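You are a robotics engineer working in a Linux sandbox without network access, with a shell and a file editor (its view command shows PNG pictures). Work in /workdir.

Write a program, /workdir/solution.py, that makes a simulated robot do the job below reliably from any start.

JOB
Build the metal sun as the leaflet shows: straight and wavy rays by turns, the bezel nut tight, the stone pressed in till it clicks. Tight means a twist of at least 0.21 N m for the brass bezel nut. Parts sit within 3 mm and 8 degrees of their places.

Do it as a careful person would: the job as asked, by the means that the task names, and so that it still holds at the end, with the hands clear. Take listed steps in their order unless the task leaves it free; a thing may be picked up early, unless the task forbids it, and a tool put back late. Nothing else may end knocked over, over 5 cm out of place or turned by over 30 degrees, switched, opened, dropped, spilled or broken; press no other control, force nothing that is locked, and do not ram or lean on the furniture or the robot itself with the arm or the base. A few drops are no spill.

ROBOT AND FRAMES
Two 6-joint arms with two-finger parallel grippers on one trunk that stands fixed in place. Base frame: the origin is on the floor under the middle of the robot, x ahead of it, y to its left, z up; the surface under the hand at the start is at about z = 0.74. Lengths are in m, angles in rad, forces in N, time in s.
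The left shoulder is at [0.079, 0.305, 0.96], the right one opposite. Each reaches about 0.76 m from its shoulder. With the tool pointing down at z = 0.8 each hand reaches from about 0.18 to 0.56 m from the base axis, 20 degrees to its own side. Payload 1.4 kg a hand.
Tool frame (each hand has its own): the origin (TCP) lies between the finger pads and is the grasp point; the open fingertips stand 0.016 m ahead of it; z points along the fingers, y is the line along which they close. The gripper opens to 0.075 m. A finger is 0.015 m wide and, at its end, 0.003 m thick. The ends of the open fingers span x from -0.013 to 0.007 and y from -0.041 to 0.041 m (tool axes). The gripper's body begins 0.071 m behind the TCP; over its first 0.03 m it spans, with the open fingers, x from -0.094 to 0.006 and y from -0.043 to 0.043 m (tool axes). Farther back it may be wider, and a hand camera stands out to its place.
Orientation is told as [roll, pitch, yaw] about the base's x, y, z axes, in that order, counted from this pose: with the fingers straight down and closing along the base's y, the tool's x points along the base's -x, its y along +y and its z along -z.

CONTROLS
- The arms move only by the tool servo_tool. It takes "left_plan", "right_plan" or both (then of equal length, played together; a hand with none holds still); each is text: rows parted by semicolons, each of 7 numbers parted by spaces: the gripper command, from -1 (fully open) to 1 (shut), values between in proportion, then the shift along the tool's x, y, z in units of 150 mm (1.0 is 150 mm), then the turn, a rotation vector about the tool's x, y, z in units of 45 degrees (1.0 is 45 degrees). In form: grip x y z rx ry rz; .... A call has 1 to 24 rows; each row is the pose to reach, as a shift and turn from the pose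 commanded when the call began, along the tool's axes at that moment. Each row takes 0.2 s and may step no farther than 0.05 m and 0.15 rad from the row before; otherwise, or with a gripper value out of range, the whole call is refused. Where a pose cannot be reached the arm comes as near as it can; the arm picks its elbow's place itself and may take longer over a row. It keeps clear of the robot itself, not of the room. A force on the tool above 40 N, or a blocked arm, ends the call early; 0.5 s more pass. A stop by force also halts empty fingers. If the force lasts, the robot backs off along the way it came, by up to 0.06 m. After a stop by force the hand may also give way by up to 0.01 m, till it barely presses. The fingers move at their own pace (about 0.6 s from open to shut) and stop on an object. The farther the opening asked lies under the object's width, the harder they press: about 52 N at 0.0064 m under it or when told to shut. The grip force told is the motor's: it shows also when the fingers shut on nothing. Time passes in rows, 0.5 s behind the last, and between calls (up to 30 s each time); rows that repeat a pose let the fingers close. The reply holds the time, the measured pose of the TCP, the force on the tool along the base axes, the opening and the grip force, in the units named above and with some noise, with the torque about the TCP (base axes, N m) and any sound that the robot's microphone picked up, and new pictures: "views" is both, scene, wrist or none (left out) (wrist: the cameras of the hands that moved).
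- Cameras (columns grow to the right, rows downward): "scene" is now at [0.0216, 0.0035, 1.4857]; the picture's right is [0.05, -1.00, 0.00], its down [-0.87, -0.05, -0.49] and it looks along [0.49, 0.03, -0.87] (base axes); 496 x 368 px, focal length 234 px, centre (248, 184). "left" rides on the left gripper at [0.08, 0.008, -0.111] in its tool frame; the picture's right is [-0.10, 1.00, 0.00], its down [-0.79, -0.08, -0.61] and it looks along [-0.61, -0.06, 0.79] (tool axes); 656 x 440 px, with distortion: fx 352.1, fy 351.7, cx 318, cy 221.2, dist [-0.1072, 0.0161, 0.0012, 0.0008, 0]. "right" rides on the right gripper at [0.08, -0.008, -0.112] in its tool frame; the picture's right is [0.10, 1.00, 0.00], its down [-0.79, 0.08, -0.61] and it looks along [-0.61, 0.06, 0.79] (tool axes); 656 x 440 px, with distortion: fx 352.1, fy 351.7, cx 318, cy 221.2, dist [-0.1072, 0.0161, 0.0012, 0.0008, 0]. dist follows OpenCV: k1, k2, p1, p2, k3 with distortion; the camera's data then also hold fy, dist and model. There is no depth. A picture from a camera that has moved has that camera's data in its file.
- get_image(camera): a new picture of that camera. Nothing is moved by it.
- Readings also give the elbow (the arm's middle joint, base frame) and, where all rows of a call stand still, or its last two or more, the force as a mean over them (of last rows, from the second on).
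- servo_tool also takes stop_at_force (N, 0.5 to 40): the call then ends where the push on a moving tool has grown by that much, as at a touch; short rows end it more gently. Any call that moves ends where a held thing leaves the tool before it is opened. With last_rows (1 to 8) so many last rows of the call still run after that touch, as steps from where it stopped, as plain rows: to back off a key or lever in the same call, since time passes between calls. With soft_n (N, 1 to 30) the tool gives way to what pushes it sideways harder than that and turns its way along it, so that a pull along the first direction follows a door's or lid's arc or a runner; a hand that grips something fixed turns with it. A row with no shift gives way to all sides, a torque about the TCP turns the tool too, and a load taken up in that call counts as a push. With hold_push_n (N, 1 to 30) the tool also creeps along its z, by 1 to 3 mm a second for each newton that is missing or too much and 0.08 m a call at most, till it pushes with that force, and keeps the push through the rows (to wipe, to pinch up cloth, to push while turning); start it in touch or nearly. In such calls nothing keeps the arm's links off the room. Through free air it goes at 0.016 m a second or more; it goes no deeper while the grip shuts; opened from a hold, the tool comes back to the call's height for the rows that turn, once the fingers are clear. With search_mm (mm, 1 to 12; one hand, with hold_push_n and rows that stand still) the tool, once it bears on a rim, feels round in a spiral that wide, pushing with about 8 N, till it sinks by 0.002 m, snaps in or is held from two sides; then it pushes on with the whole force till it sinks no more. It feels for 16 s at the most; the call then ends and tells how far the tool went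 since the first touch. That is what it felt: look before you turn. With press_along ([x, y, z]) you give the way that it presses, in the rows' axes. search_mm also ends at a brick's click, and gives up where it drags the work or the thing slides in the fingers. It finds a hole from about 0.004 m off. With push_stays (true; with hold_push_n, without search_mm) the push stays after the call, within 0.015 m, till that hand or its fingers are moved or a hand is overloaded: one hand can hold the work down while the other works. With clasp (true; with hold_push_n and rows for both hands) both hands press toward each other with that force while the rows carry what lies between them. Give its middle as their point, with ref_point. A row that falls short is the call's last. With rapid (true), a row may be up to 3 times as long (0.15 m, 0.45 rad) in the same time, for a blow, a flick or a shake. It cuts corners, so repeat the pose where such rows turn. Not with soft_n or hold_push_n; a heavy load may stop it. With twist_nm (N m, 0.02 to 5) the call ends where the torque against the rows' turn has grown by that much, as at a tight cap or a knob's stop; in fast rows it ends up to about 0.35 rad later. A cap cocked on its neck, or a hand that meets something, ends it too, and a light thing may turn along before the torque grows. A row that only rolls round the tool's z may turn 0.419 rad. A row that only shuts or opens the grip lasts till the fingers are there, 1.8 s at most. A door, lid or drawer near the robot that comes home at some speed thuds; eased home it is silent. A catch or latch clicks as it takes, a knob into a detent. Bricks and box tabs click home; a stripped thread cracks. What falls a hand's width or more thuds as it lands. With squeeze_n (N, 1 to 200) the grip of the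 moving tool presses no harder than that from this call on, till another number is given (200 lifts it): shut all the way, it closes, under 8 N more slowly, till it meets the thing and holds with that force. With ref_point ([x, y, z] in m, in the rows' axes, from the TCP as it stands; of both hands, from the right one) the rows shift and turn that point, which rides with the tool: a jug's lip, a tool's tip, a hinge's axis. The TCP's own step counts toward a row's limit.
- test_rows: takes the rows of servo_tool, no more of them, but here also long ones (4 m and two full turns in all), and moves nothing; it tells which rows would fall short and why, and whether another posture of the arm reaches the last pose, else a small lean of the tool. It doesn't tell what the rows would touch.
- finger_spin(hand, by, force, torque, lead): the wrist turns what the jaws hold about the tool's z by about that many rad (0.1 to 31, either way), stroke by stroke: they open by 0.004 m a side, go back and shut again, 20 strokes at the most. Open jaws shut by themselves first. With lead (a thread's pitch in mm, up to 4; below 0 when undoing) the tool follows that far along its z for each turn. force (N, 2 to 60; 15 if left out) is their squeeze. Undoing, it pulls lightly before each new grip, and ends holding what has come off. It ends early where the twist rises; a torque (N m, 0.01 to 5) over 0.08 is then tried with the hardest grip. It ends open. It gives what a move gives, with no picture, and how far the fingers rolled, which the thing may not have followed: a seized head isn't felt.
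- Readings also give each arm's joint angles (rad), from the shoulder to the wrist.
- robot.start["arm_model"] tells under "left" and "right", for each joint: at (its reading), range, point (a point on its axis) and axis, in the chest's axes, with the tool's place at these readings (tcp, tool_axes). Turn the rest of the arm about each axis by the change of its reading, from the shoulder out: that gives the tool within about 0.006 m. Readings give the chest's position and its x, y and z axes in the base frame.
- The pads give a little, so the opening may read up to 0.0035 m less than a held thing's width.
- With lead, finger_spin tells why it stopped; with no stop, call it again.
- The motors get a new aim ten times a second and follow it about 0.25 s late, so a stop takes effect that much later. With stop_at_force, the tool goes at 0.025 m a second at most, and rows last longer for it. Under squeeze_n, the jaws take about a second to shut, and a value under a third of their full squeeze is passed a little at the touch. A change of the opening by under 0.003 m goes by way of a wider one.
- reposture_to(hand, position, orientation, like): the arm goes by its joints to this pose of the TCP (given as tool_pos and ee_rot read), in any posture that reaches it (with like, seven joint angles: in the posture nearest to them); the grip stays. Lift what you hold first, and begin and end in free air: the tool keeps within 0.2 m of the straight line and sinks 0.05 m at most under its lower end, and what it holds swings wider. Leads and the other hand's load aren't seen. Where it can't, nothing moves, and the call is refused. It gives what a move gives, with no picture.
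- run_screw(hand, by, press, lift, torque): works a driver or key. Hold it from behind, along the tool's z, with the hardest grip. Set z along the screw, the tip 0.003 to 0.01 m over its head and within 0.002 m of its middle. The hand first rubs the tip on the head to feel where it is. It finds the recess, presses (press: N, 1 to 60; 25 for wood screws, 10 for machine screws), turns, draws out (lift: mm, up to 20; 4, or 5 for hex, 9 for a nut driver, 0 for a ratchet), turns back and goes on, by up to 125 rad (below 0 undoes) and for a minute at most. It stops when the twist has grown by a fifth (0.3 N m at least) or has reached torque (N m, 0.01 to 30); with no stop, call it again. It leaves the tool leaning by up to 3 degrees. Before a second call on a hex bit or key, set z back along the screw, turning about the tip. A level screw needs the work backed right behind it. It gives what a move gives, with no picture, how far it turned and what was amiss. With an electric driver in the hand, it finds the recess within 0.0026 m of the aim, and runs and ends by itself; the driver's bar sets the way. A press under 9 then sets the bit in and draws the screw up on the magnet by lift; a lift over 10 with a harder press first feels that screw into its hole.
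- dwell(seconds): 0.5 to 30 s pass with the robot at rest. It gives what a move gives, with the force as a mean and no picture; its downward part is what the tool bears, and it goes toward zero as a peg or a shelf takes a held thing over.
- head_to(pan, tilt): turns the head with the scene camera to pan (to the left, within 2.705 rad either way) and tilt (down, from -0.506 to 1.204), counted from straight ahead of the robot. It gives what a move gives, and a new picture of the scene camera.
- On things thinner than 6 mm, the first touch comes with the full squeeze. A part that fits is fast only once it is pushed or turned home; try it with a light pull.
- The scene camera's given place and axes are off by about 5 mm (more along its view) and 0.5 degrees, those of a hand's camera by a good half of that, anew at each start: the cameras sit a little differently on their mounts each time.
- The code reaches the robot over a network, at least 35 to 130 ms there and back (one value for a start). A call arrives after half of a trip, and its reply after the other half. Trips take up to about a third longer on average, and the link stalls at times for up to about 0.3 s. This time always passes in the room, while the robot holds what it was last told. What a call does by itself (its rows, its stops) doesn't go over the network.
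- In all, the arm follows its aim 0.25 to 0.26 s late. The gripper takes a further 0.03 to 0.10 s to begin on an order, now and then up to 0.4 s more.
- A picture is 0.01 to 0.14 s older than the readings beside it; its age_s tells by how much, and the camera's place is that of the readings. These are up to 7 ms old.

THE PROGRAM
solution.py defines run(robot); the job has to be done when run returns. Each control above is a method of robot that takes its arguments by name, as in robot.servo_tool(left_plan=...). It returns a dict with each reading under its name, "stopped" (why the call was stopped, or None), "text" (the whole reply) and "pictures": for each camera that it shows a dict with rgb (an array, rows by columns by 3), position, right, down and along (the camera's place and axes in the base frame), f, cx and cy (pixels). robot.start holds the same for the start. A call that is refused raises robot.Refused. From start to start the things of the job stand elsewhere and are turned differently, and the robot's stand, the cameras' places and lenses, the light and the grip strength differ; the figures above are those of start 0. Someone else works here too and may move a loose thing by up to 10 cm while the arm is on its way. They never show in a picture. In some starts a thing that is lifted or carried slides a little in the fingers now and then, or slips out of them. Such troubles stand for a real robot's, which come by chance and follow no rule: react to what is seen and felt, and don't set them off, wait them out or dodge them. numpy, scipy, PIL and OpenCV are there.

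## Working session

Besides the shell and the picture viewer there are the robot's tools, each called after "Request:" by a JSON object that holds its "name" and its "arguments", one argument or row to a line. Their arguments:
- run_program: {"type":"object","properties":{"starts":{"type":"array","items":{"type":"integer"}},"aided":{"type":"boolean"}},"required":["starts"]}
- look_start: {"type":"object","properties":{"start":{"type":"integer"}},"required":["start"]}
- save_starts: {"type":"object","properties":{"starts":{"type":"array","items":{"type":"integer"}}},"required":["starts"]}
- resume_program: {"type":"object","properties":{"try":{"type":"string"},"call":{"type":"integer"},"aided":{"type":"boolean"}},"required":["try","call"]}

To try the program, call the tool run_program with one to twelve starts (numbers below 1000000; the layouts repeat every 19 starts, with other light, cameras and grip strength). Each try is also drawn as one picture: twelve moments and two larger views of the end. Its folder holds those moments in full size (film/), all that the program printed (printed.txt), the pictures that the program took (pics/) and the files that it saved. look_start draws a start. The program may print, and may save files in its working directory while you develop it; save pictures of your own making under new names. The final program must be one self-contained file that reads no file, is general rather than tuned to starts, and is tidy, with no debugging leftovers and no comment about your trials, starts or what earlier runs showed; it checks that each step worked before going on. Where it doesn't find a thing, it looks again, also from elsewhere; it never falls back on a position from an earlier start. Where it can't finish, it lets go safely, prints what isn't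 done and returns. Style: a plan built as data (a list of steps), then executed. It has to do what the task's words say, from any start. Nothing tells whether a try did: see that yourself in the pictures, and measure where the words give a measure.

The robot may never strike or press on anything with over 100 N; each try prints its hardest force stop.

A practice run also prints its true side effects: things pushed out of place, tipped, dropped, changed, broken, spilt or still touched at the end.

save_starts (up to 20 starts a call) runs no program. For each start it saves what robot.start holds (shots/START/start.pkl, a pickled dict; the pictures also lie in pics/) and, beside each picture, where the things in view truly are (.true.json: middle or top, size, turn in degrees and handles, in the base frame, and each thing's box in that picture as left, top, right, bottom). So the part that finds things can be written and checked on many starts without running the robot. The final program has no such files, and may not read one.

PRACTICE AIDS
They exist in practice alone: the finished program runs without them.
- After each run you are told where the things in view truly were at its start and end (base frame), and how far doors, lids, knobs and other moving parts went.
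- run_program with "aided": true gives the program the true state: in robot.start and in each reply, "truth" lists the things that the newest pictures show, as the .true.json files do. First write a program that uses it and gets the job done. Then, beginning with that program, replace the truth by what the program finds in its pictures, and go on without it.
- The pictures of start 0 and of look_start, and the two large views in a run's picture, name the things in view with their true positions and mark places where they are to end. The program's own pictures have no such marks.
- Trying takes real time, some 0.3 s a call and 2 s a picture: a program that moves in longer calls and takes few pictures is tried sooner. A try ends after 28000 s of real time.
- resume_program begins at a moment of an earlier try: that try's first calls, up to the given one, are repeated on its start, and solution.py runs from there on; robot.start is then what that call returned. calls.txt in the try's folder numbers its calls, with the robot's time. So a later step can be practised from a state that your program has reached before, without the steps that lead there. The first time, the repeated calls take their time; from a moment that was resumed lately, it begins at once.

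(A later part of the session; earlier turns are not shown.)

```bash
cd /workdir && cat src/d_calib.py src/e_hand.py
```

```text
# ---------------------------------------------------------------- calibration

@dataclass(eq=False)
class Part:
    kind: str
    pose: np.ndarray = None     # in the base frame; None while it isn't known
    place: np.ndarray = None    # in the hub's frame, once it's built in
    fittings: tuple = ()        # the parts that are to be built into this one

    @property
    def built(self):
        return [p for p in self.fittings if p.place is not None]

    def shape_without(self, part):
        """Its shape with what is built into it, save for one part."""
        return Shape.joined([(SHAPES[self.kind], np.eye(4))] + [(p.shape, p.place) for p in self.built if p is not part])

    @property
    def shape(self):
        return self.shape_without(None) if self.built else SHAPES[self.kind]

    @property
    def xy(self):
        """The middle of the part."""
        return carry(self.pose, [0.025 * (self.kind in RAYS), 0, 0])[:2]


class Calibration:
    """A Kalman filter over both arms' errors and the places of the parts seen lying on the table."""
    ARM_SPREAD = np.ravel([
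        [0.008, 0.008, 0.008, 0.04, 0.03, 0.05],       # joint offsets
        [0, 0.01, 0.05, 0.15, 0.05, 0],                # sag, by the hand's lever on each joint
        [0.012, 0.012, 0.012, 0.003, 0.003, 0.003],    # errors that vary with each joint's angle
        [0.012, 0.012, 0.012, 0.003, 0.003, 0.003],
        [0.005, 0.005, 0.002, 0.008, 0.008, 0],        # the arm's foot
        [0.002, 0.002, 0.002, 0.005, 0.005, 0.005]])   # the gripper on its flange
    NOISE = np.diag(np.square([0.7 * MM] * 3 + [0.004] * 3))

    def __init__(self):
        size = len(self.ARM_SPREAD)
        self.slots = {side: slice(i * size, (i + 1) * size) for i, side in enumerate(SIDES)}
        self.state = np.zeros(2 * size)
        self.cover = np.diag(np.tile(self.ARM_SPREAD ** 2, 2))

    def tool(self, hand, q, state=None):
        """Where the tool truly is at these joint readings."""
        offset, sag, sine, cosine, foot, flange = (self.state if state is None else state)[
            self.slots[hand.side]].reshape(6, 6)
        tool, points, axes = hand.arm.chain(q)
        lever = np.cross(axes, carry(tool, [-0.035, 0, -0.09]) - points)[:, 2]
        q = q + offset + sag * lever + sine * np.sin(2 * q) + cosine * np.cos(2 * q)
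        return pose(points[0]) @ as_pose(foot) @ pose(-points[0]) @ hand.arm.forward(q) @ as_pose(flange)

    def forget(self, part):
        self.slots.pop(part, None)

    def learn(self, hand, part, fit):
        """Take in one sighting of a part that lies flat on the table."""
        seen = hand.tool @ hand.mount @ fit.pose
        if part not in self.slots:
            self.slots[part] = slice(len(self.state), len(self.state) + 3)
            self.state = np.r_[self.state, seen[:2, 3], yaw_of(seen)]
            self.cover = np.pad(self.cover, (0, 3)) + np.diag(np.pad([0.01, 0.01, 1.0], (len(self.cover), 0)))
        slot, period = self.slots[part], {"hub": np.pi / 5, "straight": 2 * np.pi, "wavy": 2 * np.pi}.get(part.kind)

        def miss(state):
            camera = self.tool(hand, hand.q, state) @ hand.mount
            step = inv(camera @ fit.pose) @ on_table(state[slot][:2], state[slot][2])
            yaw = yaw_of(step)
            return as_vector(step @ spin((wrap(yaw, period) if period else 0) - yaw))

        noise = np.linalg.inv(0.2 * fit.weight + np.eye(6)) + self.NOISE
        if not period:
            noise += np.diag([0, 0, 1e-6, 1e-3, 1e-3, 1])
        state, slope = self.state, np.zeros((6, len(self.state)))
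        for _ in range(2):
            now = miss(state)
            for i in np.r_[self.slots[hand.side], slot]:
                slope[:, i] = (miss(state + 1e-5 * (np.arange(len(state)) == i)) - now) / 1e-5
            surprise = slope @ (state - self.state) - now
            doubt = np.linalg.inv(slope @ self.cover @ slope.T + noise)
            gain = self.cover @ slope.T @ doubt
            state = self.state + gain @ surprise
        if surprise @ doubt @ surprise > 40:
            self.forget(part)
        else:
            for other, at in self.slots.items():
                if isinstance(other, Part) and other.pose is not None:
                    other.pose = shift(*(state - self.state)[at][:2]) @ other.pose
            self.state, self.cover = state, self.cover - gain @ slope @ self.cover
        return surprise @ doubt @ surprise


# ---------------------------------------------------------------- hands

class Hand:
    """One arm with its gripper and camera. Poses given to it are true poses, not readings."""
    MOUNTS = {"left": pose((0.0803, 0.0077, -0.1113), (-0.496, -0.547, 1.602)),
              "right": pose((0.0803, -0.0077, -0.1113), (-0.534, -0.484, 1.4155))}
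    FULL_OPENING = 0.075
    FRICTION = np.array([4, 14, 8, 12, 10, 7]) * 1e-3   # by how much each joint trails its aim
    STIFFNESS = np.array([80, 80, 80, 40, 10, 10])      # N m for each rad beyond that

    def __init__(self, robot, side, calibration):
        self.robot, self.side, self.calibration = robot, side, calibration
        self.arm = Arm(robot.start["arm_model"][side], robot.start["chest position"])
        self.mount, self.mount_fits = self.MOUNTS[side], []
        self.heard = ""                           # the sounds picked up during this hand's moves
        self.take(robot.start)
        self.aim = self.q                         # the joint angles last commanded
        self.opening = self.FULL_OPENING          # the opening last commanded
        self.part = self.held = None              # what it holds, and that thing's pose in the tool frame
        self.sag = np.zeros(6)                    # by how much the joints fell short in the last descents

    def take(self, reply):
        self.reply = reply
        self.heard += str(reply.get("heard", ""))
        self.q = np.array(reply[self.side + "_joint angles"])[Arm.JOINTS]
        self.width = reply[self.side + "_gripper_width"]
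        return reply

    @property
    def tool(self):
        return self.calibration.tool(self, self.q)

    def room(self, tools):
        """Roughly how far (rad) the joints stay from their limits at these poses."""
        return self.arm.inverse(tools, self.calibration.state[self.calibration.slots[self.side]][:6])[1]

    def joints_for(self, tool):
        """The joint readings at which the tool truly has this pose."""
        reading = tool
        for _ in range(4):
            q = self.arm.inverse(reading)[0]
            reading = self.arm.forward(q) @ inv(self.calibration.tool(self, q)) @ tool
        q, room = self.arm.inverse(reading)
        if room < 0:
            raise Failure("a pose is out of the %s arm's reach" % self.side)
        return q

    def play(self, aims, **options):
        """Send aims (joint angles) as rows; a stop ends them."""
        grip = 1 - 2 * self.opening / self.FULL_OPENING
        for start in range(0, len(aims), 24):
            origin, part = inv(self.arm.forward(self.aim)), aims[start:start + 24]
            rows = [as_vector(origin @ self.arm.forward(aim)) / ([0.15] * 3 + [np.pi / 4] * 3) for aim in part]
            plan = "; ".join(" ".join("%.6f" % v for v in (grip, *row)) for row in rows)
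            self.take(self.robot.servo_tool(**{self.side + "_plan": plan}, **options))
            self.aim = part[-1]
            if self.reply["stopped"]:
                self.aim = self.q
                break
        return self.reply

    def follow(self, path, **options):
        """Lead the joints along a path, each pushed on by what its friction holds it back."""
        aims, last = [self.aim], self.q
        for q in path:
            lead = np.where(np.abs(q - last) > 1e-3, np.sign(q - last) * self.FRICTION, aims[-1] - last)
            aim = q + np.clip(lead, -self.FRICTION, self.FRICTION)
            aims.append(aim if self.arm.inverse(self.arm.forward(aim))[1] > -0.02 else q)
            last = q
        self.run(aims[1:] + aims[-1:], **options)

    def run(self, aims, **options):
        """Play aims, with rows put in where a step would be too long; a stop not asked for is a failure."""
        rows = [self.aim]
        for aim in aims:
            step = as_vector(inv(self.arm.forward(rows[-1])) @ self.arm.forward(aim))
            rows += list(np.linspace(rows[-1], aim, int(max(norm(step[:3]) / 0.046, norm(step[3:]) / 0.14)) + 2)[1:])
        if self.play(rows[1:], **options)["stopped"] and not options:
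            raise Failure("the %s arm was stopped: %s" % (self.side, self.reply["stopped"]))

    def line(self, first, last, step, bow=0.0):
        """Joint angles from first to last: the joints turn the tool, which keeps to a straight or bowed line."""
        start, end = (self.arm.forward(q)[:3, 3] for q in (first, last))
        aside = bow * np.r_[heading(bearing(end - start) + np.pi / 2), 0]
        count, path = int(max((norm(end - start) + 2 * abs(bow)) / step, np.abs(last - first).max() / 0.11)) + 1, []
        for t in np.arange(1, count + 1) / count:
            swept = self.arm.forward(first + t * (last - first))
            wanted = pose(start + t * (end - start) + aside * np.sin(np.pi * t), swept[:3, :3])
            q, room = self.arm.inverse(np.linspace(wanted, swept, 9))
            path.append(q[np.argmax(np.r_[room[:-1] > 0, True])])
        return path

    def move(self, *tools, step=0.036):
        """Go through these poses, to within a few millimetres."""
        path = [self.q]
        for tool in tools:
            path += self.line(path[-1], self.joints_for(tool), step)
        self.follow(path[1:])

    def way_to(self, tool, height, bow=0.0):
        """The joints' path to a pose, with the fingertips at least this high on the way."""
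        start, end = (shift(z=max(TABLE_Z + height - carry(m, [0, 0, 0.016])[2], 0)) @ m for m in (self.tool, tool))
        path = [self.q]
        if start[2, 3] > self.tool[2, 3] + 0.004 and self.room(start) > 0.02:
            path += self.line(path[-1], self.joints_for(start), 0.02)
        path += self.line(path[-1], self.joints_for(end), 0.036, bow)
        if end[2, 3] > tool[2, 3]:
            path += self.line(path[-1], self.joints_for(tool), 0.02)
        return path[1:]

    def travel(self, tool, height=0.05):
        self.follow(self.way_to(tool, height))

    def park(self):
        """Fold the arm away, out of the head camera's view of the table."""
        rest = on_table(self.arm.base, 50 * DEG * SIDES[self.side], 0.21) @ shift(0.17) @ pointing()
        if norm(self.tool[:3, 3] - rest[:3, 3]) > 0.04:
            self.travel(rest, 0.07)

    def descend(self, tool, drop=0.012, within=1.0 * MM, tries=5):
        """Come down on a pose from above, every joint from a known side, till the readings agree with it."""
        goal, above = self.joints_for(tool), self.joints_for(shift(z=drop) @ tool)
        way = np.where(goal - above < -np.array([1, 0, 0, 0, 1, 1]), -1, 1)
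        run_up = way * np.maximum(way * (goal - above), 0.008)
        for _ in range(tries):
            back = [q + self.sag - 1.5 * way * self.FRICTION for q in self.line(self.q, goal - run_up, 0.025)]
            down = [goal + self.sag + way * self.FRICTION - run_up * t for t in (1, 0.75, 0.5, 0.3, 0.12, 0, 0)]
            self.run(back + back[-1:] + down)
            short = goal - self.q
            self.sag = np.clip(self.sag + 0.8 * short - 0.55 * np.clip(short, -0.005, 0.005), -0.05, 0.05)
            miss = as_vector(inv(shift(*tool[:3, 3])) @ self.tool @ inv(pose(turn=tool[:3, :3])))
            self.note("descend", mmdeg(miss), (self.sag * 1e3).round(0))
            if max(norm(miss[:2]), 0.5 * abs(miss[2]), 0.03 * norm(miss[3:])) < within:
                return

    def sink(self, depth, rate=2 * MM, **options):
        """Carry a descent on, straight down."""
        change = self.joints_for(shift(z=-depth) @ self.tool) - self.q
        count = int(abs(depth) / rate) + 1
        return self.play([self.aim + change * min(i / count, 1) for i in range(1, count + 2)], **options)

    def exert(self, push, twist=0.0):
        """Strain the joints for a push straight down (N) and a clockwise twist (N m); returns the twist felt."""
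        tool, points, axes = self.arm.chain(self.q)
        strain = -(np.cross(axes, tool[:3, 3] - points)[:, 2] * push + axes[:, 2] * twist) / self.STIFFNESS
        aim = self.q + strain + 0.7 * np.clip(2 * strain, -self.FRICTION, self.FRICTION)
        self.run([(self.aim + aim) / 2] + [aim] * 3)
        return self.reply[self.side + "_moment"][2]

    def screw(self, centre, angle):
        """Turn clockwise round an upright axis, bearing down lightly, till the twist rises."""
        start, axis, count = inv(shift(*centre)) @ self.tool, shift(*centre), int(angle / 0.13) + 1
        self.follow([self.joints_for(shift(z=-0.003 * min(i / 4, 1)) @ axis @ spin(-angle * i / count) @ start)
                     for i in range(1, count + 1)], twist_nm=0.16)
        return self.reply[self.side + "_moment"][2]

    def heard_click(self):
        return "snap" in self.heard or "click" in self.heard

    def grip(self, opening):
        self.opening, self.sag = opening, np.zeros(6)
        return self.play([self.aim] * 3)

    def look(self):
        """A picture from this hand's camera, with the fingers left out of it."""
        picture = Picture(self.robot.get_image(camera=self.side)["pictures"][self.side])
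        fingers = jaws(self.width)
        if self.width > 0.07 and len(self.mount_fits) < 7:
            nominal, spread = self.MOUNTS[self.side], [3 * MM] * 3 + [0.004] * 3
            fit = max((picture.fit(fingers, inv(nominal) @ shift(x), spread, (14, 10, 8, 6, 4, 3, 2, 1.5, 1.2))
                       for x in (-3 * MM, 0, 3 * MM)), key=lambda f: f.score)
            self.mount_fits.append(as_vector(inv(fit.pose) @ inv(nominal)))
            self.mount = as_pose(np.median(self.mount_fits, axis=0)) @ nominal
        picture.camera = self.tool @ self.mount
        picture.hide(fingers, inv(self.mount))
        return picture
```

```bash
cd /workdir && cat src/f_see.py src/g_table.py src/h_route.py
```

```text
# ---------------------------------------------------------------- measuring parts

WIDE, FINE = (10, 8, 6, 6, 4, 4, 3, 2, 1.5, 1.2), (3, 2, 1.5, 1.2)


def spread_of(kind, across, up, tilt, turn):
    return [across, across, up, tilt, tilt, turn if kind in RAYS + ("hub",) else 1e-4]


def attitudes(step, tilts=(0,)):
    """Turns about a part's x axis by each tilt, and then about the upright in steps (degrees)."""
    return [spin(yaw * DEG) @ pose(turn=(tilt * DEG, 0, 0)) for tilt in tilts for yaw in range(0, 360, step)]


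def locate(picture, part, xy, radius, taken=()):
    """The fit of a part that lies upright near xy but not at one of the taken places, or None."""
    kind, shape, found = part.kind, part.shape, []
    for height in None, 0.0, -0.008, 0.008, -0.018, 0.018:
        if height is None:
            guesses = [] if part.pose is None else [levelled(part.pose)]
        else:
            guesses = picture.search(kind, shape, attitudes(5 if kind in RAYS or part.built else 360), xy, radius, height)
        if kind == "hub" and not part.built:
            guesses = [guess @ spin(yaw * DEG) for guess in guesses[:1] for yaw in range(0, 36, 9)]
        for guess, reaches in itertools.product(guesses[:4], (WIDE, WIDE[4:])):
            fit = picture.fit(shape, inv(picture.camera) @ guess, spread_of(kind, 0.005, 0.01, 0.05, 0.1), reaches)
            seen = Part(kind, picture.camera @ fit.pose)
            if fit.score > 50 and all(norm(seen.xy - other) > 0.014 for other in taken):
                found.append((fit.share - 2 * norm(seen.xy - xy), len(found), fit))
        if found and max(found)[2].share > (0.9 if height is None else 0.82):
            break
    return max(found)[2] if found and max(found)[2].share > 0.0 else None


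def measure(hand, picture, part, xy, radius, taken=()):
    """Find a part in a hand's picture, learn from it, and note its pose as that hand sees it from here."""
    fit = locate(picture, part, xy, radius, taken)
    if fit is None:
        return False
    chi = hand.calibration.learn(hand, part, fit)
    picture.camera = hand.tool @ hand.mount
    guess = inv(picture.camera) @ levelled(picture.camera @ fit.pose)
    fit = picture.fit(part.shape, guess, spread_of(part.kind, 0.005, 0.002, 0.006, 0.1), FINE)
    part.pose = levelled(picture.camera @ fit.pose)
    hand.note("measure", hand.side[0], part.kind, mmdeg(as_vector(picture.camera @ fit.pose)), round(fit.share, 2), int(chi))
    return True


def measure_held(hand, picture):
    """Note how the part sits between the fingers, and leave it out of the picture from here on."""
    kind, shape, before = hand.part.kind, hand.part.shape, hand.held
    spread = spread_of(kind, 0.004, 0.003, 0.06 if kind in RAYS else 0.015, 0.15)
    fit = picture.fit(shape, inv(hand.mount) @ before, spread, WIDE)
    if fit.share < 0.8:
        pivot = shift(0.02 * (kind in RAYS))
        for angle, x, z in itertools.product(np.arange(-3, 4) * 0.13 if kind in RAYS else [0], (0, -0.006, 0.006), (0, 0.005)):
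            guess = shift(x, 0, z) @ before @ pivot @ spin(angle) @ inv(pivot)
            fit = max(fit, picture.fit(shape, inv(hand.mount) @ guess, spread, WIDE), key=lambda f: f.score)
    hand.note("held", kind, mmdeg(as_vector(inv(before) @ hand.mount @ fit.pose)), round(fit.share, 2), int(fit.score))
    if fit.share < 0.45:
        raise Failure("the %s isn't seen between the fingers" % NAMES[kind])
    hand.held = hand.mount @ fit.pose
    picture.hide(shape, fit.pose)


# ---------------------------------------------------------------- the table as the head camera sees it

@dataclass(eq=False)
class Spot:
    xy: np.ndarray
    kinds: list       # what it may be, the likeliest first
    size: float       # how far it spreads from xy


class TableView:
    """The table's near and right edges, what stands on it, and the coloured spots that may be parts."""
    CELL = 3 * MM
    X, Y = np.arange(0.12, 0.88, CELL), np.arange(-0.75, 0.75, CELL)
    LOOKS = {"hub": (90, 0.3, 1), "plate": (88, 0.65, 1), "nut": (36, 0.3, 1),
             "straight": (41, 0.3, 3.3), "wavy": (41, 0.65, 2.6)}   # root of the area (mm), redness, slenderness

    def __init__(self, picture, offset):
        image = picture.from_above(on_table(-offset), self.X, self.Y)
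        soft = cv2.GaussianBlur(image, (0, 0), 1)
        slope = np.hypot(*np.gradient(soft, axis=(0, 1))).max(2)
        plain = (slope < 3) & (soft.min(2) > 80) & (np.ptp(soft, axis=2) < 0.25 * soft.max(2))
        labels, _ = ndimage.label(ndimage.binary_opening(plain, iterations=2))
        table = labels == 1 + np.bincount(labels.ravel())[1:].argmax()
        rows, cols = table[table.sum(1) > 50], table[:, table.sum(0) > 50]
        self.near = self.X[int(np.percentile(rows.argmax(1), 20))] - 2 * self.CELL
        self.right = self.Y[int(np.percentile(cols.argmax(0), 20))] - 2 * self.CELL
        top = (self.X > self.near + 0.012) & (self.Y[:, None] > self.right + 0.012)

        behind = self.behind_leaflet(table)
        leaflet = behind > 0
        self.leeway = np.where(leaflet, -behind, ndimage.distance_transform_edt(~leaflet) * self.CELL)

        weight = cv2.GaussianBlur(table.astype(np.float32), (0, 0), 12)[..., None] + 1e-6
        ratio = soft / (cv2.GaussianBlur(soft * table[..., None], (0, 0), 12) / weight + 1)
        stuff = top & ~table & (self.leeway > 0.01) & (np.abs(ratio - 1).max(2) > 0.12)
        labels, count = ndimage.label(ndimage.binary_fill_holes(ndimage.binary_closing(stuff)), np.ones((3, 3)))
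        self.spots, clutter = [], leaflet
        for blob in (labels == i + 1 for i in range(count)):
            points = np.c_[self.X[blob.nonzero()[1]], self.Y[blob.nonzero()[0]]]
            if len(points) >= 25:
                kinds, middle = self.guess(points, *ratio[blob].mean(0)), points.mean(0)
                if kinds and middle[0] < 0.8:
                    self.spots.append(Spot(middle, kinds, norm(points - middle).max()))
                else:
                    clutter = clutter | blob
        self.room = ndimage.distance_transform_edt(top & ~clutter) * self.CELL

    def behind_leaflet(self, table):
        """How far each cell lies behind the leaflet's foot: the longest line where the table ends early."""
        front = self.X[::-1][table[:, ::-1].argmax(1)]
        rows = np.flatnonzero(table.any(1) & (front < 0.82) & (front > 0.5))
        most, behind = 40, np.tile(self.X - 0.85, (len(self.Y), 1))
        for slant in np.arange(-0.5, 0.5, 0.02) if len(rows) else []:
            y, depth = self.Y[rows], front[rows] - slant * self.Y[rows]
            agree = (np.abs(depth - depth[:, None]) < 0.005) & (np.abs(y - y[:, None]) < 0.24)
            line = agree.sum(1).argmax()
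            if agree[line].sum() > most:
                most, span = agree[line].sum(), y[agree[line]]
                beside = np.abs(self.Y - (span[0] + span[-1]) / 2) < 0.235
                behind = beside[:, None] * (self.X - depth[line] - slant * self.Y[:, None] - 2 * self.CELL)
        return behind

    def guess(self, points, red, green, blue):
        """The kinds of part that a blob of this shape and colour (against the table's) may be."""
        warmth = (red - blue) / (red + green + blue)
        if warmth < 0.015:
            return ["stone"] if warmth < -0.06 and green > 0.88 * blue and len(points) < 200 else []
        redness = (red - green) / (red - blue)
        short, long = np.linalg.eigvalsh(np.cov(points.T))
        extent, slender = np.sqrt(len(points)) * self.CELL / MM, np.sqrt(long / (short + 1e-9))
        unlike = {kind: (np.log(extent / a) / 0.2) ** 2 + ((redness - b) / 0.15) ** 2 + (np.log(slender / c) / 0.35) ** 2
                  for kind, (a, b, c) in self.LOOKS.items()}
        return sorted(unlike, key=unlike.get)

    def at(self, chart, xy):
        """The values of a chart (`room`: to edges and clutter; `leeway`: to the leaflet) at places."""
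        i, j = (np.clip(np.round((np.asarray(xy)[..., k] - axis[0]) / self.CELL).astype(int), 0, len(axis) - 1)
                for k, axis in enumerate((self.X, self.Y)))
        return chart[j, i]


# ---------------------------------------------------------------- grasps and routes

SEAT_RADIUS = 47.3 * MM
SUN_RADIUS = 0.12
WIDTHS = {"hub": 7.8 * MM, "straight": 18 * MM, "wavy": 20 * MM, "plate": 42.2 * MM, "nut": 31.6 * MM, "stone": 26 * MM}
DISCS = {kind: np.array(discs) * MM for kind, discs in {    # what a part covers: x, y, height, radius
    "hub": [(0, 0, 8, 46), (0, 0, 29, 4)], "plate": [(0, 0, 4, 45), (0, 0, 13, 21)],
    "nut": [(0, 0, 16, 16)], "stone": [(0, 0, 15, 13)],
    "straight": [(-9, 0, 8, 8), (5, 0, 10, 10), (19, 0, 10, 10), (33, 0, 10, 8), (46, 0, 10, 7), (57, 0, 9, 6),
                 (67, 0, 9, 5)],
    "wavy": [(-9, 0, 8, 8), (5, 0, 10, 10), (19, 3, 10, 10), (33, -3, 10, 8), (45, -3, 10, 7), (56, 3, 9, 6)]}.items()}
HAND_BODY = np.array([(0, 0, 16, 3), (88, 0, -112, 22)]      # balls in the tool frame: tips, camera, body
                     + [(x, y, -83, 12) for x in (-85, -3) for y in (-40, 40)]) * MM


def seat(pocket):
    """The pose of a ray in a pocket, in the hub's frame."""
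    return spin(pocket * np.pi / 5) @ shift(SEAT_RADIUS)


@dataclass(eq=False)
class Grasp:
    hand: Hand
    tool: np.ndarray    # in the part's frame
    lean: float
    backward: bool      # the camera is on the side of a ray's tip

    @staticmethod
    def all(hands, kind):
        """The ways to hold a kind of part, each placed by the lowest corner of the fingertips."""
        corner = {"straight": [(8, 0, 0.3), (25, 0, 0.3)], "wavy": [(12.5, 2, 0.3), (30, 2, 0.3)],
                  "hub": [(-6, 0, 10.5)], "plate": [(-6, 0, 5.5)], "nut": [(-6, 0, 3)], "stone": [(-6, 0, 4.5)]}[kind]
        return [Grasp(hand, pose(np.multiply(xyz, MM)) @ spin(side * np.pi) @ shift(lean * 0.18 * MM)
                      @ pointing(0, lean * DEG) @ shift(-6 * MM, 0, -16 * MM), lean * DEG, bool(side))
                for hand in hands for side, xyz in enumerate(corner) for lean in (0, 12, 24, 33, 40, 45)]


def turns(kind, poses):
    """Poses, with a new last axis for the turns that make no difference to a part."""
    angles = [0] if kind in RAYS else np.arange(-180, 180, 18) * DEG
    return np.asarray(poses)[..., None, :, :] @ np.array([spin(a) for a in angles])


class Router:
    """Finds who takes a part how, and where it's put down on the way when one move won't do."""

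    def __init__(self, hands, view, others):
        self.hands, self.view = hands, view
        self.discs = np.concatenate([np.zeros((0, 4))] + [np.c_[carry(p.pose, DISCS[p.kind][:, :3]), DISCS[p.kind][:, 3]]
                                                         for p in others])
        self.covered = np.ones(view.room.shape)
        for x, y, _, radius in self.discs:
            self.covered = np.minimum(self.covered, np.hypot(view.X - x, view.Y[:, None] - y) - radius)

    def finger_gap(self, kind, tools):
        """How far the fingers stay from other parts when they are just clear of this one."""
        y = WIDTHS[kind] / 2 + 0.004
        tips = carry(tools, [(x, s * y, z) for s in (-1, 1) for x, z in ((0.003, 0.015), (-0.006, 0.012))])
        return self.view.at(self.covered, tips).min(-1) - 0.003

    def room(self, hand, tools):
        """The room left to the joints' limits at these poses; none where the hand would touch something."""
        room = np.minimum(hand.room(tools), hand.room(shift(z=0.04) @ tools))
        body, radii = carry(tools, HAND_BODY[:, :3]), HAND_BODY[:, 3]
        leeway = self.view.at(self.view.leeway, body) + 0.35 * (body[..., 2] - TABLE_Z) - radii
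        clear, low = (leeway > 0.006) & (body[..., 1] > self.view.right - 0.06), body[..., 1:, 2] - radii[1:]
        for x, y, top, radius in self.discs[self.discs[:, 2] > low.min(initial=1) - 0.004]:
            clear[..., 1:] &= (low > top + 0.004) | (norm(body[..., 1:, :2] - [x, y]) > radius + radii[1:] + 0.008)
        return np.where(clear.all(-1), room, 0)

    def costs(self, grasp, kind, poses, crowded=False):
        """What it costs to hold a part at each pose; infinite where it can't be done."""
        tools = poses @ grasp.tool
        room, gap = self.room(grasp.hand, tools), 1 if crowded else self.finger_gap(kind, tools)
        cost = (grasp.lean / 0.6) ** 2 + 0.2 * grasp.backward + 0.3 * np.exp(-4 * room.clip(0)) + 2 * np.exp(-gap / 0.004)
        return np.where((room > 0.05) & (gap > -0.004), cost, np.inf)

    def taking_cost(self, kind, poses):
        return np.min([self.costs(g, kind, turns(kind, poses)).min(-1) for g in Grasp.all(self.hands, kind)], axis=0)

    def best_rake(self, part):
        """(hand, the tool's poses at both ends) of a fingertip stroke that draws a part within reach."""
        discs, strokes, ends, crowding = DISCS[part.kind][part.kind in ("hub", "plate"):], [], [], []
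        for hand, swerve, x in itertools.product(self.hands, (-0.6, -0.3, 0, 0.3, 0.6),
                                                 (-0.006, 0.004, 0.012, 0.019, 0.03, 0.042) if part.kind in RAYS else [0]):
            touch = carry(part.pose, [x, 0, 0])[:2]
            outward = bearing(touch - hand.arm.base)
            away = heading(outward + swerve)
            along, across = ((carry(part.pose, discs[:, :3])[:, :2] - touch) @ np.transpose([away, [-away[1], away[0]]])).T
            depth = np.where(np.abs(across) < discs[:, 3] + 0.008, along + discs[:, 3], 0).max()
            lift = part.pose[2, 3] - TABLE_Z + {"hub": 0.012, "plate": 0.006}.get(part.kind, -0.001)
            tip = on_table(touch + (depth + 0.012) * away, height=lift)
            tools = np.array([tip @ pointing(outward, tilt * DEG) @ spin(roll * DEG) @ shift(-6 * MM, 0, -16 * MM)
                              for tilt in (10, 20, 30, 38, 45, 50, 55) for roll in (-60, 60)])
            tools = tools[self.room(hand, tools) > 0.05]
            moved, gap = part.pose, self.view.at(self.covered, tip[:2, 3]) - 0.004
            for length in np.arange(1, 11) * 0.01 if len(tools) else []:
                moved = pushed(part.kind, moved, x, -0.01 * away)
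                points = carry(moved, DISCS[part.kind][:, :3])
                gap = min(gap, (self.view.at(self.covered, points) - DISCS[part.kind][:, 3]).min())
                strokes.append((hand, tools[0], shift(*(-(length + 0.018) * away)) @ tools[0]))
                ends.append([moved, shift(*(0.012 * away)) @ moved])
                crowding.append(np.exp(-gap / 0.008) + 4 * length + swerve ** 2 + 20 * max(depth - 0.012, 0)
                                + 30 * max(norm(carry(moved, [0.02, 0, 0])[:2] - hand.arm.base) - 0.55, 0))
        if not strokes:
            raise Failure("the %s lies out of reach" % NAMES[part.kind])
        return strokes[np.argmin(np.minimum(self.taking_cost(part.kind, np.array(ends)), 4).mean(1) + crowding)]

    def carrying_way(self, hand, tool):
        """The joints' path for a held part: round other parts where it can be, else just above them."""
        discs, options = DISCS[hand.part.kind], []
        depth = (carry(tool, [0, 0, 0.016]) - (tool @ hand.held)[:3, 3])[2]
        for bow in 0, 0.05, -0.05, 0.1, -0.1, 0.15, -0.15, 0.2, -0.2:
            path = hand.way_to(tool, 0.015 + depth, bow)
            tools = np.array([hand.calibration.tool(hand, q) for q in path])
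            points, steps = carry(tools @ hand.held, discs[:, :3])[..., :2], norm(np.diff(tools[:, :3, 3], axis=0))
            gaps = (norm(points[..., None, :] - self.discs[:, :2]) - discs[:, 3:]).min(1) - self.discs[:, 3]
            height = self.discs[gaps.min(0) < 0.03, 2].max(initial=TABLE_Z + 0.004) + 0.011 - TABLE_Z
            unsafe = (self.room(hand, tools) <= 0).sum() + (self.view.at(self.view.room, points) < discs[:, 3] + 0.02).sum()
            cost = steps @ (1 + 6 * (gaps[1:] < 0).any(1)) + abs(bow) / 2 + unsafe
            options.append((cost, height + depth, bow))
        return hand.way_to(tool, *min(options)[1:])

    def free_places(self, kind, site):
        """Poses where a part can be put down, outside the sun's site, and how cramped each is."""
        x, y = np.meshgrid(np.arange(self.view.near, 0.6, 0.02), np.arange(-0.56, 0.56, 0.02))
        yaws = np.arange(0, 360, 20) * DEG if kind in RAYS else np.zeros(1)
        poses = many_on_table(x.reshape(-1, 1), y.reshape(-1, 1), yaws).reshape(-1, 4, 4)
        points, radii = carry(poses, DISCS[kind][:, :3])[..., :2], DISCS[kind][:, 3]
        gaps = np.minimum(self.view.at(self.covered, points), self.view.at(self.view.room, points))
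        gap = (np.minimum(gaps, norm(points - site) - SUN_RADIUS - 0.005) - radii).min(-1)
        return poses[gap > 0.012], np.exp(-gap[gap > 0.012] / 0.02)

    def next_move(self, part, finish, site, aside=False):
        """(cost, grasp, the part's pose as taken, its pose as put down, whether that is the goal).

        finish(grasp) gives the cost and pose of the goal; with aside the part only leaves the site.
        """
        grasps, here = Grasp.all(self.hands, part.kind), turns(part.kind, part.pose)
        taking = np.array([self.costs(g, part.kind, here) for g in grasps])
        ends = [finish(g) for g in grasps]
        holding = np.array([cost for cost, _ in ends])
        total = taking.min(1) + holding
        g = total.argmin()
        if not aside and total[g] < 1.6 or not np.isfinite(taking).any():
            return total[g], grasps[g], here[taking[g].argmin()], ends[g][1], True
        places, cramped = self.free_places(part.kind, site)
        places = turns(part.kind, places)
        putting = np.array([self.costs(g, part.kind, places) for g in grasps])
        least, onward = putting.min(2) + cramped, holding
        for _ in range(2):
            rest = (least + onward[:, None]).min(0) + 1.5 + norm(places[:, 0, :2, 3] - site)
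            onward = np.minimum(holding, (least + rest).min(1, initial=np.inf))
        way = norm(places[:, 0, :2, 3] - part.pose[:2, 3])
        staged = taking.min(1)[:, None] + least + way + (np.minimum(rest, 8) if aside else rest)
        if not aside and total[g] <= staged.min(initial=np.inf) + 0.5 or not staged.size:
            return np.inf if aside else total[g], grasps[g], here[taking[g].argmin()], ends[g][1], True
        g, k = np.unravel_index(staged.argmin(), staged.shape)
        return staged[g, k], grasps[g], here[taking[g].argmin()], places[k, putting[g, k].argmin()], False

    def goal(self, kind, target, builder):
        """The finish for next_move: a part's place in the sun, held upright enough."""
        most = {"hub": 45, "plate": 30, "nut": 1, "stone": 15}.get(kind, 26) * DEG
        poses = turns(kind, target)

        def finish(grasp):
            if grasp.lean > most or kind == "nut" and grasp.hand is not builder:
                return np.inf, None
            costs = self.costs(grasp, kind, poses, crowded=True)
            return costs.min(), poses[costs.argmin()]
        return finish

    def choose_site(self, hub, parts):
        """The hub's pose and the arm that reaches all round it, with few parts in the way."""
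        x, y = np.meshgrid(np.arange(self.view.near + 0.1, 0.56, 0.01), np.arange(-0.4, 0.4, 0.01))
        sites = np.r_[[hub.xy], np.c_[x.ravel(), y.ravel()]]
        room = self.view.at(self.view.room, sites)
        base = np.where(room > 0.095, 40 * np.maximum(0.135 - room, 0), np.inf) + (np.arange(len(sites)) > 0)
        for part in parts:
            base = base + in_site(part, sites)
        options = []
        for hand in self.hands:
            hubs = many_on_table(*sites.T, bearing(sites - hand.arm.base))
            upright = hubs @ shift(0.015, 0, 0.035) @ pointing()
            seats = hubs[:, None] @ np.array([seat(k / 2) for k in range(20)])
            seating = np.min([self.costs(g, "wavy", seats @ shift(0.01), crowded=True)
                              for g in Grasp.all([hand], "wavy") if g.lean < 0.3], axis=0).sum(1) / 2
            handed = sum(min(self.costs(g, p.kind, turns(p.kind, p.pose)).min() for g in Grasp.all([hand], p.kind)) > 1
                         for p in parts)
            middle = 8 * np.maximum(0.17 - SIDES[hand.side] * sites[:, 1], 0) * (sites[:, 0] > 0.42)
            cost = base + seating + handed + middle + np.where(hand.room(upright) > 0.05, 0, np.inf)
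            options.append((cost.min(), hubs[cost.argmin()], hand))
        cost, site, hand = min(options, key=lambda option: option[0])
        if np.isinf(cost):
            raise Failure("there is no place within reach to build the sun")
        return site, hand


def pushed(kind, where, x, step):
    """A part's pose after the point x on its axis is dragged by a small step."""
    lever = where[:2, 0] * (x - 0.019) * (kind in RAYS)
    angle = (lever[0] * step[1] - lever[1] * step[0]) / (lever @ lever + 0.019 ** 2)
    return shift(*step) @ where @ shift(x) @ spin(angle) @ shift(-x)


def in_site(part, sites):
    """Whether a part lies where the sun will stand (for one site or many)."""
    points = carry(part.pose, DISCS[part.kind][:, :3])[:, :2]
    return (norm(np.asarray(sites)[..., None, :] - points) - DISCS[part.kind][:, 3]).min(-1) < SUN_RADIUS + 0.008
```

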